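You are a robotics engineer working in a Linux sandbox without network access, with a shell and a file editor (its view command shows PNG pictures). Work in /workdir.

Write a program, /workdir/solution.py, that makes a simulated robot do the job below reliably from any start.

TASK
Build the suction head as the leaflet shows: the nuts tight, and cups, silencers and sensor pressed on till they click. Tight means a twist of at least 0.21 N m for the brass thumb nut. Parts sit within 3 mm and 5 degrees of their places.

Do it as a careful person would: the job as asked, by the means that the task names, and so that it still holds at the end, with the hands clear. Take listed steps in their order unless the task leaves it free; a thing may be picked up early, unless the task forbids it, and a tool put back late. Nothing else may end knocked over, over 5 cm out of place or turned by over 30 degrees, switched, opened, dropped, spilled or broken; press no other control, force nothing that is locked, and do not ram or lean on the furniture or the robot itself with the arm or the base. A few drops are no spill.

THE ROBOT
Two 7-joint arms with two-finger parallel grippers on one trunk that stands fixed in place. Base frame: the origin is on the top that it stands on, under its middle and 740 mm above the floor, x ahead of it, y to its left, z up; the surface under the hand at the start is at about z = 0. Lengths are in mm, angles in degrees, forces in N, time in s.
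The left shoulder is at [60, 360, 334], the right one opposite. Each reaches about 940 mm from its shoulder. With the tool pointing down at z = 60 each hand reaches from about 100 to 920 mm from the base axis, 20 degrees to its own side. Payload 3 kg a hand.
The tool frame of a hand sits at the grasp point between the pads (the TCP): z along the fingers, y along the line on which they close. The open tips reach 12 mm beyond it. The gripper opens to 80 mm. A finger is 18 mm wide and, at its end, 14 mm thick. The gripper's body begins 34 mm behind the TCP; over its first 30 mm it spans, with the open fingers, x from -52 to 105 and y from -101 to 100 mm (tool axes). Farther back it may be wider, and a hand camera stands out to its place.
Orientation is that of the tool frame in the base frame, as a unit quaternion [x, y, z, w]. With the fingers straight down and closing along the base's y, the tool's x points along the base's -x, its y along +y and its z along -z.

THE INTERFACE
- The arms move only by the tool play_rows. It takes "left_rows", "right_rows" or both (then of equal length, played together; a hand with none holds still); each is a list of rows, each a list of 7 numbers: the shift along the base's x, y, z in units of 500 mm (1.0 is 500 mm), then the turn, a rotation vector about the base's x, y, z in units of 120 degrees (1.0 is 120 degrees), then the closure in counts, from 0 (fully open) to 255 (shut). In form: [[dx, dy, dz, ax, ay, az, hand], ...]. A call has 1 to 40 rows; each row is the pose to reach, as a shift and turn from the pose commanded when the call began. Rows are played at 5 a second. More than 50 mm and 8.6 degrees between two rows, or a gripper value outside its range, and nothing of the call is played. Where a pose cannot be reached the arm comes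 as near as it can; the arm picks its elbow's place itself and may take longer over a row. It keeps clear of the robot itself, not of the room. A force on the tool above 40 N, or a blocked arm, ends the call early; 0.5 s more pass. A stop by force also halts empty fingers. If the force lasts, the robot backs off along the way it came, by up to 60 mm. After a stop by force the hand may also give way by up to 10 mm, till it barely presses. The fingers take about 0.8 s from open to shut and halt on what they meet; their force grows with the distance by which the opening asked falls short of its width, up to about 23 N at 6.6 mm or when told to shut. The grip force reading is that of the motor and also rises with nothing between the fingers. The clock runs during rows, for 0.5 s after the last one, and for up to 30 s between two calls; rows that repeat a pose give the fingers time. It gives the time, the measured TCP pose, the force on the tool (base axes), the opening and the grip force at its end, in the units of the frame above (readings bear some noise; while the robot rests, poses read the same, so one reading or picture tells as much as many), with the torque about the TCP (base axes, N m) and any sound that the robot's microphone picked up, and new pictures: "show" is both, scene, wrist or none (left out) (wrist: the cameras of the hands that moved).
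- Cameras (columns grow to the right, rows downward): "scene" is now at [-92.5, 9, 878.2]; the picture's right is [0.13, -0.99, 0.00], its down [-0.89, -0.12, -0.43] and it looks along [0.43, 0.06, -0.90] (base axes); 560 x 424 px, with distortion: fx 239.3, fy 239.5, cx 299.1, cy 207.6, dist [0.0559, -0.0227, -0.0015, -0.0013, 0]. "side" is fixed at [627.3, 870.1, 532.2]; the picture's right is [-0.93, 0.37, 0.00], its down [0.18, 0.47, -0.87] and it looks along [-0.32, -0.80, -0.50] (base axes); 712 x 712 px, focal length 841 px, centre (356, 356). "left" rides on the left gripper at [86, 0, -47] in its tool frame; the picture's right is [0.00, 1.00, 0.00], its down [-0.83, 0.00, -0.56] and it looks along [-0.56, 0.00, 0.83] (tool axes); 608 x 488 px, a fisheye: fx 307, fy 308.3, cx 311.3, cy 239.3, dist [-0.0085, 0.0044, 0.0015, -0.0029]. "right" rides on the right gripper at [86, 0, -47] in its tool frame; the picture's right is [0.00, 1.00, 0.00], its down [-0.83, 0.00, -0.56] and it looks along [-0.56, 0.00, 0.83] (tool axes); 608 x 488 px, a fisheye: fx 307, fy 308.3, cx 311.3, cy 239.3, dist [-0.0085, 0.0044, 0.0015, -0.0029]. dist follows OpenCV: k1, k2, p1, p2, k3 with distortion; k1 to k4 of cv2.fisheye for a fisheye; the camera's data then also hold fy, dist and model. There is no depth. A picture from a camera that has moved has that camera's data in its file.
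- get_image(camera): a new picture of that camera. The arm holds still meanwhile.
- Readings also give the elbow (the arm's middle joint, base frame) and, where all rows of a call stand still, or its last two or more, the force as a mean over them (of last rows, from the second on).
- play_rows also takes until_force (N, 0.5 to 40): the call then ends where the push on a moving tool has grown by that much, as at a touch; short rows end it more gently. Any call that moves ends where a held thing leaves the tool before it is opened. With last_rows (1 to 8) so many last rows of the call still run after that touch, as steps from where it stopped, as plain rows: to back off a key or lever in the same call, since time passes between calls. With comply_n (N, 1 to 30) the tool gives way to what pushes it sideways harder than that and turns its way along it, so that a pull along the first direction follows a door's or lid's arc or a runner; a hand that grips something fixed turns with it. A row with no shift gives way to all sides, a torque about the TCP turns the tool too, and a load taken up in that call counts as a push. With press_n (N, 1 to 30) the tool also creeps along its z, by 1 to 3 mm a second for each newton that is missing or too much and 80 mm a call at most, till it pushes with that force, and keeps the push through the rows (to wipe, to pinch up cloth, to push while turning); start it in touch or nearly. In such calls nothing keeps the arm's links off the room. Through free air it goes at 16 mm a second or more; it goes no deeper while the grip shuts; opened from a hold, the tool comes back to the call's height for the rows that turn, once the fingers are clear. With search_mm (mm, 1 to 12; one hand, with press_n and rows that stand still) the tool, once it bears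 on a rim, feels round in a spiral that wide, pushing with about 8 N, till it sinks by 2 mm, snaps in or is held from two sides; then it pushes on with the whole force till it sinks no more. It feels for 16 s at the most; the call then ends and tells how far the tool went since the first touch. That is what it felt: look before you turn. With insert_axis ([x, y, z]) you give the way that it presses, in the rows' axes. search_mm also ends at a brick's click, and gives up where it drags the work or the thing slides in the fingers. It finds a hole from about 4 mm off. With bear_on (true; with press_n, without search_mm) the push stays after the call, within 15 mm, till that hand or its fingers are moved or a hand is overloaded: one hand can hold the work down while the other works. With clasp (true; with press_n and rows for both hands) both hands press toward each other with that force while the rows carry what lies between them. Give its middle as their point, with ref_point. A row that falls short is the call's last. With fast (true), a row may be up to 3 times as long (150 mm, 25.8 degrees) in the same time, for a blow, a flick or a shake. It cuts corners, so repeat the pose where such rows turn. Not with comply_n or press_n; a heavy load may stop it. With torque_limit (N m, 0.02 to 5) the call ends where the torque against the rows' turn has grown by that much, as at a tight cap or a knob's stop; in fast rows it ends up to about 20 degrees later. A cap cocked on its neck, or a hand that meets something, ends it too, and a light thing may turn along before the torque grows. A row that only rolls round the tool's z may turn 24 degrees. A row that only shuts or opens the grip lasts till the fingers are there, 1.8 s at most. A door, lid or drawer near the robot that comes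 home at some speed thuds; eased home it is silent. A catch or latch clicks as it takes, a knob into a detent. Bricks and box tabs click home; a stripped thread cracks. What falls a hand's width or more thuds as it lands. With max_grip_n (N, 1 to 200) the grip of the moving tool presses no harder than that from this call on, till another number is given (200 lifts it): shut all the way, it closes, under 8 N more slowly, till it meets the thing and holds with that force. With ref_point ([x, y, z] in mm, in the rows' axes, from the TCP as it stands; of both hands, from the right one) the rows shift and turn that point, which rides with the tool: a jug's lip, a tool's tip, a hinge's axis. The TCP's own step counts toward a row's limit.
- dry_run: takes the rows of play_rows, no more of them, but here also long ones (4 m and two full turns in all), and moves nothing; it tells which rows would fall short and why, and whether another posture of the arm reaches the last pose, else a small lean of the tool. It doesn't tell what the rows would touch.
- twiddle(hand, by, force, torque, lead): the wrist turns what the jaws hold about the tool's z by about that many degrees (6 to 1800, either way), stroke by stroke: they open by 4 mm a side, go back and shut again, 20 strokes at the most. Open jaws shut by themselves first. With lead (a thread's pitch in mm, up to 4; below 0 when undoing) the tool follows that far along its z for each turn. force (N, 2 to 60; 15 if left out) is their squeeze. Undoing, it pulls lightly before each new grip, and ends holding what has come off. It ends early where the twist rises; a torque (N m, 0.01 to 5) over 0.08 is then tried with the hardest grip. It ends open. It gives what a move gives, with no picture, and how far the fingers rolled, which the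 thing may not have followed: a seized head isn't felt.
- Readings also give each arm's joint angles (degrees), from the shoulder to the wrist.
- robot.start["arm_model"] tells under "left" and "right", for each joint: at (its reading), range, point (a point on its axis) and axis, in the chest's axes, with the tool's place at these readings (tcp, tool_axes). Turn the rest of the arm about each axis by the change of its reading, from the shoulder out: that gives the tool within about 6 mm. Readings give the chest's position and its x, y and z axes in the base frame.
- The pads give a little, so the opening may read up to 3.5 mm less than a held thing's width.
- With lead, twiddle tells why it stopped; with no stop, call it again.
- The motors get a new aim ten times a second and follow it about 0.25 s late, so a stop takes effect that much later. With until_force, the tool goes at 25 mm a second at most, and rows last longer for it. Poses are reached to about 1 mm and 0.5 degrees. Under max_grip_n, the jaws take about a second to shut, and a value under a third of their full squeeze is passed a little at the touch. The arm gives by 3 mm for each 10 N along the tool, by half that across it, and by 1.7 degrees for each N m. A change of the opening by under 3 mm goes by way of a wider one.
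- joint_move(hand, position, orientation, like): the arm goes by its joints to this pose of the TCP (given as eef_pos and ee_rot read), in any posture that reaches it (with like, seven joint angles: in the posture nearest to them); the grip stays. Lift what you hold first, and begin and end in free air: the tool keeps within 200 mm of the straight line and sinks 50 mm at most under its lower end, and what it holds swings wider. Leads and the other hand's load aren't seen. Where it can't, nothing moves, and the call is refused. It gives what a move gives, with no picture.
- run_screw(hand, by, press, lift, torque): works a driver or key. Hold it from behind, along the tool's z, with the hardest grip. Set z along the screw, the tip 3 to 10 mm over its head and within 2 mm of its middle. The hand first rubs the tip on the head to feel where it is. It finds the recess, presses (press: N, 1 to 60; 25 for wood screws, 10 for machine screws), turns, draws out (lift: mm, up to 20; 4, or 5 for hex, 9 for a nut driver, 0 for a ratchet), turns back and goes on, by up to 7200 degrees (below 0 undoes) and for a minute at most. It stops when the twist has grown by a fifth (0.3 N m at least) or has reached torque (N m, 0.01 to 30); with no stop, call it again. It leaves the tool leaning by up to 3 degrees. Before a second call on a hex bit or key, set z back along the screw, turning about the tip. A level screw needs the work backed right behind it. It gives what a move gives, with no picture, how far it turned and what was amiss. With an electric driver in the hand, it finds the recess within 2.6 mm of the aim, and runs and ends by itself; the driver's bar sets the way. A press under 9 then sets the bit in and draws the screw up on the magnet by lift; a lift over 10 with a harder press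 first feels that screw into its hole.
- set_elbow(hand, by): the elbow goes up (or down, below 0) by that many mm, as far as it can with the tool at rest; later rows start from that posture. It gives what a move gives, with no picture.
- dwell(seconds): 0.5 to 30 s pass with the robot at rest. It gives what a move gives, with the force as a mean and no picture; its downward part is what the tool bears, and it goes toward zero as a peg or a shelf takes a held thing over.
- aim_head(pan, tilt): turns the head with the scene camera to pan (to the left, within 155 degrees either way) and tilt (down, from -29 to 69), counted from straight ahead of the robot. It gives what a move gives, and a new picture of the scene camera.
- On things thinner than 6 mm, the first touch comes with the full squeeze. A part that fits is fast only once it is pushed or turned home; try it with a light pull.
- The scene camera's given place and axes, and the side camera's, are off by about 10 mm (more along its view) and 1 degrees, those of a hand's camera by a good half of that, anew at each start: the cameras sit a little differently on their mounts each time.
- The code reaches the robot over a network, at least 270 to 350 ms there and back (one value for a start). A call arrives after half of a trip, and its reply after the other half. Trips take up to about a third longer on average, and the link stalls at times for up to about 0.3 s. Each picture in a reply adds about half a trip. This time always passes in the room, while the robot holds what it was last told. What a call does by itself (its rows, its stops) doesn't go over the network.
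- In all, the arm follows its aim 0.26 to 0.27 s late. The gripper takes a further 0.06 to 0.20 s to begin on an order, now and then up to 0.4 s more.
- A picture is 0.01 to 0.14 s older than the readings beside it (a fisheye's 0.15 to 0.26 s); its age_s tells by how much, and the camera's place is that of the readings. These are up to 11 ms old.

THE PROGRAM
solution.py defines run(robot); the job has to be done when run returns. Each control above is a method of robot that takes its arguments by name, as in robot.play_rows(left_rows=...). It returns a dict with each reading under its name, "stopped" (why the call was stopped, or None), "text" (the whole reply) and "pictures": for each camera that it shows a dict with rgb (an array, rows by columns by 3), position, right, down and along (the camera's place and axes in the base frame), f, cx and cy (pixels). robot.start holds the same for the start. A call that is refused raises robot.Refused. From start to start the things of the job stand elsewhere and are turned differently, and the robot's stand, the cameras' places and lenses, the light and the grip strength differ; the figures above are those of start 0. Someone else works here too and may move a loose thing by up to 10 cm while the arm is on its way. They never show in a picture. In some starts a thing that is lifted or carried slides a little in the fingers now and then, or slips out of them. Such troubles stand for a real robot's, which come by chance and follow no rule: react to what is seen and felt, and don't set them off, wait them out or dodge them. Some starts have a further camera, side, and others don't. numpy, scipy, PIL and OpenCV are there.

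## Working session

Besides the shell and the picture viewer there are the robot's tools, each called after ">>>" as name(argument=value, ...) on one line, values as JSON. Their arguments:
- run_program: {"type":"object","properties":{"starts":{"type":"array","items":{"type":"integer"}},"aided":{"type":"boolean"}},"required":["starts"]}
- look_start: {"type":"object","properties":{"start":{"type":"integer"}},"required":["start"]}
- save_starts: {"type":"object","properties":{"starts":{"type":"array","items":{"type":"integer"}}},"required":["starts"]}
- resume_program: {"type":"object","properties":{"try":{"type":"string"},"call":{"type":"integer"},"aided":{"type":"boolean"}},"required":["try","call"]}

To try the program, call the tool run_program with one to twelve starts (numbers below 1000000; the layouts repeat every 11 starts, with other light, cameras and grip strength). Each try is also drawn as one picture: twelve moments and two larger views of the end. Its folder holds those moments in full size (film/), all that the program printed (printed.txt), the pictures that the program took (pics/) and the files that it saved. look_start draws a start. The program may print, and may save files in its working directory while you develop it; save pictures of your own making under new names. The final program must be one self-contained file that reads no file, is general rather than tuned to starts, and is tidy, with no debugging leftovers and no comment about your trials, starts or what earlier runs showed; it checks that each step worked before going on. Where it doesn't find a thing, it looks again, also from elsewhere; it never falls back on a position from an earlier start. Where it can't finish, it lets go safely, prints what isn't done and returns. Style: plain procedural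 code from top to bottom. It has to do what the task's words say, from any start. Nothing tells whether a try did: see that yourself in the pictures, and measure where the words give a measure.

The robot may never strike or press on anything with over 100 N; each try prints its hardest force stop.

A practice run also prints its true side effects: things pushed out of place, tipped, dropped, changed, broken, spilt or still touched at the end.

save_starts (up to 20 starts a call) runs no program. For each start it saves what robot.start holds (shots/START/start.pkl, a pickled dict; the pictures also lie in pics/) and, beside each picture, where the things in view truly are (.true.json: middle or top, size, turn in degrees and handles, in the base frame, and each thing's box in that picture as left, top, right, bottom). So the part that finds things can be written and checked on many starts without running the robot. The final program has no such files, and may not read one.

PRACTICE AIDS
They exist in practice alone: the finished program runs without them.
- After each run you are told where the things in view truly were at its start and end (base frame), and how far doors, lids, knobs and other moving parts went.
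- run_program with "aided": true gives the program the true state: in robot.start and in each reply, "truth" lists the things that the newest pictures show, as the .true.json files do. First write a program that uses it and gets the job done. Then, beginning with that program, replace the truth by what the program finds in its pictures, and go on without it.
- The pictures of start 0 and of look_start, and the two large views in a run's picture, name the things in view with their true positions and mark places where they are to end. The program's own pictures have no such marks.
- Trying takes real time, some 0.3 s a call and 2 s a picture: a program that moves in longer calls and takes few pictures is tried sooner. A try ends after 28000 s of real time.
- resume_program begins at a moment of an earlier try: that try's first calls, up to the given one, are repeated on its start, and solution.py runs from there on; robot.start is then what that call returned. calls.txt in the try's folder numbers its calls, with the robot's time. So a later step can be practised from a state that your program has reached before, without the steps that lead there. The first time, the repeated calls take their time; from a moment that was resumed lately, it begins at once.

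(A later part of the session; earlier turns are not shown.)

>>> run_program(starts=[201,202,203,199,206,207,212,213], aided=true)

```text
start 201: the program ran to its end; ended at 1589 s after 836 calls; force stops 0; side effects: none; picture: runs/025_start201/film.png
truly, at the start (base frame, mm): slotted side plate middle [172.0, 25.0, 31.0], turned -3.0 degrees; slotted side plate middle [467.0, -173.0, 31.0], turned -24.0 degrees; ejector cartridge middle [251.0, -232.0, 21.0], turned 3.0 degrees; ejector cartridge middle [495.0, -329.0, 21.0], turned 132.0 degrees; suction cup middle [217.0, 250.0, 17.0], turned 30.0 degrees; suction cup middle [413.0, 219.0, 17.0], turned 139.0 degrees; suction cup middle [476.0, 140.0, 17.0], turned 50.0 degrees; suction cup middle [483.0, 387.0, 17.0], turned -34.0 degrees; suction cup middle [91.0, 224.0, 17.0], turned -178.0 degrees; suction cup middle [306.0, 233.0, 17.0], turned -24.0 degrees; brass thumb nut middle [527.0, 320.0, 8.0], turned -108.0 degrees; brass thumb nut middle [164.0, 440.0, 8.0], turned -12.0 degrees; brass thumb nut middle [214.0, -90.0, 8.0], turned -123.0 degrees; brass thumb nut middle [134.0, -206.0, 8.0], turned 102.0 degrees; silencer middle [254.0, -171.0, 17.0], turned -43.0 degrees; silencer middle [492.0, -400.0, 17.0], turned -90.0 degrees
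truly, at the end (base frame, mm): slotted side plate middle [365.0, 128.0, 89.0], turned 90.0 degrees; slotted side plate middle [365.0, -128.0, 89.0], turned -91.0 degrees; ejector cartridge middle [454.0, 30.0, 63.0], turned 14.0 degrees; ejector cartridge middle [453.0, -30.0, 63.0], turned 27.0 degrees; suction cup middle [333.0, 0.0, 82.0], turned -30.0 degrees; suction cup middle [397.0, 0.0, 82.0], turned 19.0 degrees; suction cup middle [333.0, 58.0, 82.0], turned 52.0 degrees; suction cup middle [397.0, 58.0, 82.0], turned -75.0 degrees; suction cup middle [333.0, -58.0, 82.0], turned 46.0 degrees; suction cup middle [424.0, -107.0, 16.0], turned 136.0 degrees; brass thumb nut middle [397.0, 116.0, 77.0], turned -144.0 degrees; brass thumb nut middle [161.0, 160.0, 8.0], turned -22.0 degrees; brass thumb nut middle [333.0, 116.0, 77.0], turned -161.0 degrees; brass thumb nut middle [397.0, -116.0, 77.0], turned 107.0 degrees; silencer middle [453.0, 30.0, 81.0], turned -13.0 degrees; silencer middle [323.0, -30.0, 75.0], turned -44.0 degrees
The suction head is built.

start 202: the program ran to its end; ended at 2536 s after 846 calls; force stops 6, the hardest at 40 N; side effects: none; picture: runs/025_start202/film.png
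truly, at the start (base frame, mm): slotted side plate middle [171.0, 73.0, 31.0], turned -19.0 degrees; slotted side plate middle [406.0, -126.0, 31.0], turned -86.0 degrees; ejector cartridge middle [335.0, -394.0, 21.0], turned -63.0 degrees; ejector cartridge middle [399.0, -296.0, 21.0], turned 42.0 degrees; suction cup middle [494.0, 357.0, 17.0], turned -162.0 degrees; suction cup middle [238.0, 225.0, 17.0], turned -180.0 degrees; suction cup middle [390.0, 596.0, 17.0], turned 77.0 degrees; suction cup middle [466.0, 271.0, 17.0], turned -50.0 degrees; suction cup middle [302.0, 361.0, 17.0], turned -160.0 degrees; suction cup middle [301.0, 604.0, 17.0], turned 59.0 degrees; brass thumb nut middle [77.0, 150.0, 8.0], turned -49.0 degrees; brass thumb nut middle [485.0, 140.0, 8.0], turned 167.0 degrees; brass thumb nut middle [207.0, -79.0, 8.0], turned 105.0 degrees; brass thumb nut middle [511.0, 31.0, 8.0], turned 30.0 degrees; silencer middle [296.0, -95.0, 17.0], turned 79.0 degrees; silencer middle [174.0, -181.0, 17.0], turned -39.0 degrees
truly, at the end (base frame, mm): slotted side plate middle [409.0, 385.0, 38.0], turned -84.0 degrees; slotted side plate middle [364.0, 228.0, 89.0], turned 90.0 degrees; ejector cartridge middle [454.0, 69.0, 63.0], turned -3.0 degrees; ejector cartridge middle [451.0, 99.0, 72.0], turned 169.0 degrees; suction cup middle [494.0, 357.0, 17.0], turned -161.0 degrees; suction cup middle [531.0, -328.0, 16.0], turned 153.0 degrees; suction cup middle [397.0, 158.0, 82.0], turned 17.0 degrees; suction cup middle [333.0, 100.0, 82.0], turned -62.0 degrees; suction cup middle [297.0, 372.0, 17.0], turned -173.0 degrees; suction cup middle [333.0, 158.0, 82.0], turned -16.0 degrees; brass thumb nut middle [333.0, 216.0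, 77.0], turned -37.0 degrees; brass thumb nut middle [448.0, 150.0, 13.0], turned 154.0 degrees; brass thumb nut middle [397.0, -16.0, 77.0], turned 63.0 degrees; brass thumb nut middle [309.0, 0.0, 8.0], turned -116.0 degrees; silencer middle [541.0, 487.0, 13.0], turned 22.0 degrees; silencer middle [174.0, -181.0, 17.0], turned -39.0 degrees
The suction head is built.

start 203: the program ran to its end; ended at 3063 s after 2580 calls; force stops 9, the hardest at 60 N; side effects: none; picture: runs/025_start203/film.png
truly, at the start (base frame, mm): slotted side plate middle [516.0, 223.0, 31.0], turned 78.0 degrees; slotted side plate middle [337.0, -164.0, 31.0], turned -104.0 degrees; ejector cartridge middle [225.0, -29.0, 21.0], turned -58.0 degrees; ejector cartridge middle [151.0, -109.0, 21.0], turned -49.0 degrees; suction cup middle [284.0, 225.0, 17.0], turned 176.0 degrees; suction cup middle [201.0, 405.0, 17.0], turned -17.0 degrees; suction cup middle [505.0, 308.0, 17.0], turned 30.0 degrees; suction cup middle [175.0, 183.0, 17.0], turned 41.0 degrees; suction cup middle [286.0, 487.0, 17.0], turned -65.0 degrees; suction cup middle [516.0, 73.0, 17.0], turned 57.0 degrees; brass thumb nut middle [150.0, 74.0, 8.0], turned 40.0 degrees; brass thumb nut middle [452.0, 494.0, 8.0], turned -80.0 degrees; brass thumb nut middle [212.0, -324.0, 8.0], turned -91.0 degrees; brass thumb nut middle [518.0, -40.0, 8.0], turned 59.0 degrees; silencer middle [167.0, -423.0, 17.0], turned 134.0 degrees; silencer middle [263.0, -435.0, 17.0], turned -78.0 degrees
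truly, at the end (base frame, mm): slotted side plate middle [351.0, 246.0, 32.0], turned 77.0 degrees; slotted side plate middle [364.0, -127.0, 89.0], turned -90.0 degrees; ejector cartridge middle [453.0, 30.0, 63.0], turned -27.0 degrees; ejector cartridge middle [453.0, -29.0, 63.0], turned -16.0 degrees; suction cup middle [157.0, 198.0, 16.0], turned 170.0 degrees; suction cup middle [214.0, -125.0, 17.0], turned -70.0 degrees; suction cup middle [348.0, 44.0, 76.0], turned 40.0 degrees; suction cup middle [333.0, -58.0, 82.0], turned -4.0 degrees; suction cup middle [397.0, 58.0, 82.0], turned -139.0 degrees; suction cup middle [179.0, -49.0, 16.0], turned -6.0 degrees; brass thumb nut middle [200.0, 80.0, 8.0], turned 20.0 degrees; brass thumb nut middle [397.0, 116.0, 77.0], turned 157.0 degrees; brass thumb nut middle [182.0, -180.0, 8.0], turned -52.0 degrees; brass thumb nut middle [501.0, -240.0, 8.0], turned 74.0 degrees; silencer middle [453.0, -30.0, 81.0], turned -132.0 degrees; silencer middle [453.0, 30.0, 81.0], turned -3.0 degrees
The suction head is built.

start 199: the program crashed; ended at 703 s after 253 calls; force stops 0; side effects: head plate2 is still touched; picture: runs/025_start199/film.png
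truly, at the start (base frame, mm): slotted side plate middle [503.0, 379.0, 31.0], turned -17.0 degrees; slotted side plate middle [213.0, 125.0, 31.0], turned 147.0 degrees; ejector cartridge middle [265.0, -214.0, 21.0], turned -95.0 degrees; ejector cartridge middle [268.0, -2.0, 21.0], turned 46.0 degrees; suction cup middle [510.0, 506.0, 17.0], turned -77.0 degrees; suction cup middle [559.0, 620.0, 17.0], turned -112.0 degrees; suction cup middle [84.0, 572.0, 17.0], turned -162.0 degrees; suction cup middle [171.0, 233.0, 17.0], turned 31.0 degrees; suction cup middle [200.0, 320.0, 17.0], turned -45.0 degrees; suction cup middle [334.0, 733.0, 17.0], turned 172.0 degrees; brass thumb nut middle [313.0, 411.0, 8.0], turned -80.0 degrees; brass thumb nut middle [177.0, 440.0, 8.0], turned -147.0 degrees; brass thumb nut middle [172.0, 19.0, 8.0], turned 5.0 degrees; brass thumb nut middle [420.0, 21.0, 8.0], turned 35.0 degrees; silencer middle [152.0, -160.0, 17.0], turned 6.0 degrees; silencer middle [179.0, -28.0, 17.0], turned -166.0 degrees
truly, at the end (base frame, mm): slotted side plate middle [402.0, 352.0, 93.0], turned 89.0 degrees; slotted side plate middle [370.0, 324.0, 107.0], turned 88.0 degrees; ejector cartridge middle [453.0, 229.0, 63.0], turned 107.0 degrees; ejector cartridge middle [453.0, 170.0, 63.0], turned 60.0 degrees; suction cup middle [510.0, 506.0, 17.0], turned -77.0 degrees; suction cup middle [559.0, 620.0, 17.0], turned -112.0 degrees; suction cup middle [84.0, 572.0, 17.0], turned -162.0 degrees; suction cup middle [171.0, 233.0, 17.0], turned 31.0 degrees; suction cup middle [200.0, 320.0, 17.0], turned -45.0 degrees; suction cup middle [334.0, 733.0, 17.0], turned 172.0 degrees; brass thumb nut middle [313.0, 411.0, 8.0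], turned -80.0 degrees; brass thumb nut middle [177.0, 440.0, 8.0], turned -147.0 degrees; brass thumb nut middle [172.0, 19.0, 8.0], turned 5.0 degrees; brass thumb nut middle [420.0, 21.0, 8.0], turned 35.0 degrees; silencer middle [453.0, 170.0, 81.0], turned 51.0 degrees; silencer middle [354.0, 415.0, 13.0], turned -63.0 degrees
Traceback (most recent call last):
  File "solution.py", line 1667, in run
    try: _run(_Proxy(robot))
         ~~~~^^^^^^^^^^^^^^^
  File "solution.py", line 1603, in run
    fit_all(job, kind)
    ~~~~~~~^^^^^^^^^^^
  File "solution.py", line 1694, in fit_all
    _fa(job,kind); _say('LEFT',kind,still_needed(job,kind))
    ~~~^^^^^^^^^^
  File "solution.py", line 1577, in fit_all
    if not any(bring(job, part, seats[0]) for part in parts) and not any(make_room(job, part) for part in parts):
           ~~~^^^^^^^^^^^^^^^^^^^^^^^^^^^^^^^^^^^^^^^^^^^^^^
  File "solution.py", line 1577, in <genexpr>
    if not any(bring(job, part, seats[0]) for part in parts) and not any(make_room(job, part) for part in parts):
               ~~~~~^^^^^^^^^^^^^^^^^^^^^
  File "solution.py", line 1655, in f
    try: r=g(*a,**k)
           ~^^^^^^^^
  File "solution.py", line 1544, in bring
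    elif put_in(job, hand, grip, seat, seated_pose(grip["held"], seat, end[3])):
         ~~~~~~^^^^^^^^^^^^^^^^^^^^^^^^^^^^^^^^^^^^^^^^^^^^^^^^^^^^^^^^^^^^^^^^
  File "solution.py", line 1655, in f
    try: r=g(*a,**k)
           ~^^^^^^^^
  File "solution.py", line 1528, in put_in
    return put_aside(job, hand, kind, grip)
  File "solution.py", line 1655, in f
    try: r=g(*a,**k)
           ~^^^^^^^^
  File "solution.py", line 1363, in put_aside
    return look_again(job, {"kind": kind, "frame": frame((here[0], here[1], 0))})
  File "solution.py", line 1655, in f
    try: r=g(*a,**k)
           ~^^^^^^^^
  File "solution.py", line 1018, in look_again
    add_parts(job, lacking, views, place[:2], 220, lift)
    ~~~~~~~~~^^^^^^^^^^^^^^^^^^^^^^^^^^^^^^^^^^^^^^^^^^^
  File "solution.py", line 629, in add_parts
    found = [] if lift else plate_candidates(job, views, blockers, middle, reach)
                            ~~~~~~~~~~~~~~~~^^^^^^^^^^^^^^^^^^^^^^^^^^^^^^^^^^^^^
  File "solution.py", line 594, in plate_candidates
    score = score + edges[row:row + best.shape[0], column:column + best.shape[1]]
                    ~~~~~^^^^^^^^^^^^^^^^^^^^^^^^^^^^^^^^^^^^^^^^^^^^^^^^^^^^^^^^
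IndexError: too many indices for array: array is 0-dimensional, but 2 were indexed

start 206: the program ran to its end; ended at 1615 s after 617 calls; force stops 2, the hardest at 46 N; side effects: none; picture: runs/025_start206/film.png
truly, at the start (base frame, mm): slotted side plate middle [443.0, 113.0, 31.0], turned -67.0 degrees; slotted side plate middle [517.0, -305.0, 31.0], turned 178.0 degrees; ejector cartridge middle [188.0, -135.0, 21.0], turned 173.0 degrees; ejector cartridge middle [174.0, -548.0, 21.0], turned -1.0 degrees; suction cup middle [266.0, 333.0, 15.0], turned 7.0 degrees; suction cup middle [601.0, 232.0, 17.0], turned 163.0 degrees; suction cup middle [558.0, 354.0, 17.0], turned -99.0 degrees; suction cup middle [190.0, 195.0, 17.0], turned -112.0 degrees; suction cup middle [246.0, 92.0, 17.0], turned 33.0 degrees; suction cup middle [388.0, 383.0, 17.0], turned -31.0 degrees; brass thumb nut middle [174.0, -19.0, 8.0], turned 123.0 degrees; brass thumb nut middle [479.0, 16.0, 8.0], turned 19.0 degrees; brass thumb nut middle [234.0, 17.0, 8.0], turned -151.0 degrees; brass thumb nut middle [125.0, -157.0, 8.0], turned 18.0 degrees; silencer middle [451.0, -548.0, 17.0], turned 51.0 degrees; silencer middle [475.0, -400.0, 17.0], turned -105.0 degrees
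truly, at the end (base frame, mm): slotted side plate middle [353.0, -356.0, 3.0], turned 76.0 degrees; slotted side plate middle [555.0, -400.0, 32.0], turned 0.0 degrees; ejector cartridge middle [453.0, -71.0, 63.0], turned -157.0 degrees; suction cup middle [283.0, -159.0, 15.0], turned -60.0 degrees; suction cup middle [333.0, -100.0, 82.0], turned 133.0 degrees; suction cup middle [397.0, -42.0, 82.0], turned -129.0 degrees; suction cup middle [397.0, -100.0, 82.0], turned -126.0 degrees; suction cup middle [397.0, -158.0, 82.0], turned 34.0 degrees; suction cup middle [333.0, -42.0, 82.0], turned -91.0 degrees; brass thumb nut middle [333.0, -216.0, 77.0], turned -137.0 degrees; brass thumb nut middle [333.0, 16.0, 77.0], turned 116.0 degrees; brass thumb nut middle [397.0, 16.0, 77.0], turned -150.0 degrees; brass thumb nut middle [397.0, -216.0, 77.0], turned 62.0 degrees; silencer middle [453.0, -130.0, 81.0], turned 94.0 degrees; silencer middle [352.0, -72.0, 75.0], turned -61.0 degrees; carton sensor middle [161.0, -158.0, 10.0], turned -47.0 degrees
The suction head is built.

start 207: the program ran to its end; ended at 1865 s after 643 calls; force stops 2, the hardest at 40 N; side effects: none; picture: runs/025_start207/film.png
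truly, at the start (base frame, mm): slotted side plate middle [370.0, 111.0, 31.0], turned 57.0 degrees; slotted side plate middle [303.0, -294.0, 31.0], turned -77.0 degrees; ejector cartridge middle [295.0, -182.0, 21.0], turned -108.0 degrees; ejector cartridge middle [476.0, -209.0, 21.0], turned 164.0 degrees; suction cup middle [196.0, -17.0, 17.0], turned -173.0 degrees; suction cup middle [260.0, -17.0, 17.0], turned 5.0 degrees; suction cup middle [189.0, 266.0, 17.0], turned -171.0 degrees; suction cup middle [408.0, 381.0, 17.0], turned 124.0 degrees; suction cup middle [593.0, 304.0, 17.0], turned 165.0 degrees; suction cup middle [504.0, 160.0, 17.0], turned 26.0 degrees; brass thumb nut middle [222.0, 96.0, 8.0], turned 173.0 degrees; brass thumb nut middle [145.0, 206.0, 8.0], turned -1.0 degrees; brass thumb nut middle [301.0, -498.0, 8.0], turned -93.0 degrees; brass thumb nut middle [202.0, -91.0, 8.0], turned 40.0 degrees; silencer middle [114.0, -240.0, 17.0], turned -60.0 degrees; silencer middle [477.0, -524.0, 17.0], turned -178.0 degrees
truly, at the end (base frame, mm): slotted side plate middle [365.0, 28.0, 89.0], turned 90.0 degrees; slotted side plate middle [366.0, -228.0, 89.0], turned -90.0 degrees; ejector cartridge middle [453.0, -71.0, 63.0], turned -94.0 degrees; ejector cartridge middle [453.0, -131.0, 63.0], turned 163.0 degrees; suction cup middle [333.0, -158.0, 82.0], turned -173.0 degrees; suction cup middle [397.0, -158.0, 82.0], turned 47.0 degrees; suction cup middle [333.0, -42.0, 82.0], turned 159.0 degrees; suction cup middle [372.0, -142.0, 75.0], turned -53.0 degrees; suction cup middle [546.0, 98.0, 22.0], turned 101.0 degrees; suction cup middle [472.0, 540.0, 16.0], turned 49.0 degrees; brass thumb nut middle [333.0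, 16.0, 77.0], turned -162.0 degrees; brass thumb nut middle [438.0, 119.0, 13.0], turned -60.0 degrees; brass thumb nut middle [397.0, -216.0, 77.0], turned 63.0 degrees; brass thumb nut middle [333.0, -216.0, 77.0], turned -11.0 degrees; silencer middle [358.0, -69.0, 75.0], turned 31.0 degrees; silencer middle [453.0, -130.0, 81.0], turned -166.0 degrees
The suction head is built.

start 212: the program ran to its end; ended at 2128 s after 817 calls; force stops 0; side effects: none; picture: runs/025_start212/film.png
truly, at the start (base frame, mm): slotted side plate middle [172.0, 25.0, 31.0], turned -3.0 degrees; slotted side plate middle [467.0, -173.0, 31.0], turned -24.0 degrees; ejector cartridge middle [251.0, -232.0, 21.0], turned 3.0 degrees; ejector cartridge middle [495.0, -329.0, 21.0], turned 132.0 degrees; suction cup middle [217.0, 250.0, 17.0], turned 30.0 degrees; suction cup middle [413.0, 219.0, 17.0], turned 139.0 degrees; suction cup middle [476.0, 140.0, 17.0], turned 50.0 degrees; suction cup middle [482.0, 387.0, 17.0], turned -34.0 degrees; suction cup middle [91.0, 224.0, 17.0], turned -178.0 degrees; suction cup middle [306.0, 233.0, 17.0], turned -24.0 degrees; brass thumb nut middle [527.0, 320.0, 8.0], turned -108.0 degrees; brass thumb nut middle [163.0, 440.0, 8.0], turned -12.0 degrees; brass thumb nut middle [214.0, -90.0, 8.0], turned -123.0 degrees; brass thumb nut middle [134.0, -206.0, 8.0], turned 102.0 degrees; silencer middle [254.0, -171.0, 17.0], turned -43.0 degrees; silencer middle [492.0, -400.0, 17.0], turned -90.0 degrees
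truly, at the end (base frame, mm): slotted side plate middle [366.0, -128.0, 93.0], turned -90.0 degrees; slotted side plate middle [374.0, -155.0, 89.0], turned -93.0 degrees; ejector cartridge middle [453.0, 30.0, 63.0], turned 75.0 degrees; ejector cartridge middle [454.0, -30.0, 63.0], turned 165.0 degrees; suction cup middle [539.0, 339.0, 17.0], turned 168.0 degrees; suction cup middle [397.0, 0.0, 82.0], turned 158.0 degrees; suction cup middle [333.0, 0.0, 82.0], turned 53.0 degrees; suction cup middle [397.0, 58.0, 82.0], turned -80.0 degrees; suction cup middle [158.0, -161.0, 15.0], turned -37.0 degrees; suction cup middle [333.0, 58.0, 82.0], turned -56.0 degrees; brass thumb nut middle [333.0, 116.0, 77.0], turned -143.0 degrees; brass thumb nut middle [397.0, 116.0, 77.0], turned -28.0 degrees; brass thumb nut middle [311.0, -118.0, 74.0], turned -172.0 degrees; brass thumb nut middle [397.0, -116.0, 77.0], turned 153.0 degrees; silencer middle [338.0, 29.0, 75.0], turned -21.0 degrees; silencer middle [453.0, 30.0, 81.0], turned -31.0 degrees
The suction head is built.

start 213: the program ran to its end; ended at 1546 s after 591 calls; force stops 0; side effects: none; picture: runs/025_start213/film.png
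truly, at the start (base frame, mm): slotted side plate middle [171.0, 73.0, 31.0], turned -19.0 degrees; slotted side plate middle [406.0, -126.0, 31.0], turned -86.0 degrees; ejector cartridge middle [335.0, -394.0, 21.0], turned -63.0 degrees; ejector cartridge middle [399.0, -296.0, 21.0], turned 42.0 degrees; suction cup middle [494.0, 357.0, 17.0], turned -162.0 degrees; suction cup middle [238.0, 225.0, 17.0], turned -180.0 degrees; suction cup middle [390.0, 597.0, 17.0], turned 77.0 degrees; suction cup middle [466.0, 271.0, 17.0], turned -50.0 degrees; suction cup middle [302.0, 361.0, 17.0], turned -160.0 degrees; suction cup middle [301.0, 604.0, 17.0], turned 59.0 degrees; brass thumb nut middle [77.0, 150.0, 8.0], turned -49.0 degrees; brass thumb nut middle [485.0, 140.0, 8.0], turned 167.0 degrees; brass thumb nut middle [207.0, -79.0, 8.0], turned 105.0 degrees; brass thumb nut middle [511.0, 32.0, 8.0], turned 30.0 degrees; silencer middle [296.0, -95.0, 17.0], turned 79.0 degrees; silencer middle [174.0, -181.0, 17.0], turned -39.0 degrees
truly, at the end (base frame, mm): slotted side plate middle [337.0, 331.0, 32.0], turned 106.0 degrees; slotted side plate middle [365.0, 228.0, 89.0], turned 90.0 degrees; ejector cartridge middle [454.0, 69.0, 63.0], turned -3.0 degrees; ejector cartridge middle [453.0, 130.0, 63.0], turned 90.0 degrees; suction cup middle [397.0, 100.0, 82.0], turned 123.0 degrees; suction cup middle [333.0, 42.0, 82.0], turned -120.0 degrees; suction cup middle [333.0, 158.0, 82.0], turned 18.0 degrees; suction cup middle [397.0, 42.0, 82.0], turned -64.0 degrees; suction cup middle [294.0, 389.0, 19.0], turned -155.0 degrees; suction cup middle [397.0, 158.0, 82.0], turned -23.0 degrees; brass thumb nut middle [333.0, 216.0,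 77.0], turned -27.0 degrees; brass thumb nut middle [397.0, 216.0, 77.0], turned -156.0 degrees; brass thumb nut middle [333.0, -16.0, 77.0], turned -170.0 degrees; brass thumb nut middle [397.0, -16.0, 77.0], turned -59.0 degrees; silencer middle [453.0, 130.0, 81.0], turned 108.0 degrees; silencer middle [346.0, 68.0, 75.0], turned 17.0 degrees
The suction head is built.
```

```bash
cd /workdir; ls; ls runs | tail -30; wc -l src/*.py; ls dev
```

```text
dev
pics
runs
shots
solution.py
src
src_022
src_bak1
start0
v
015_start9
016_start7
017_start7
018_start13
018_start14
018_start21
019_start24
020_start24
021_start24
022_start110
022_start111
022_start112
022_start113
022_start114
022_start115
022_start116
022_start117
022_start118
022_start119
022_start120
023_start116
024_start116
025_start199
025_start201
025_start202
025_start203
025_start206
025_start207
025_start212
025_start213
  171 src/a_head.py
  321 src/b_see.py
  153 src/c_find.py
  391 src/d_move.py
  202 src/e_plan.py
  375 src/f_do.py
 1613 total
base0.py
build.py
cal003.pkl
cal003b.pkl
cal003c.pkl
cam.py
data.py
ed.py
jj.py
jobs.pkl
jobs2.pkl
lg.sh
lib.py
m1.py
m2.py
m3.py
m4.py
m5.py
m6.py
m7.py
m8.py
mont.py
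o1.txt
o2.txt
q.py
sl.sh
sm.py
t1.py
t10.py
t11.py
t12.py
t13.py
t14.py
t15.py
t16.py
t17.py
t18.py
t19.py
t2.py
t20.py
t3.py
t4.py
t5.py
t6.py
t7.py
t8.py
t9.py
x1.npy
x3.npy
x_drop.py
x_exp.py
x_log.py
x_nut.py
x_reach.py
```

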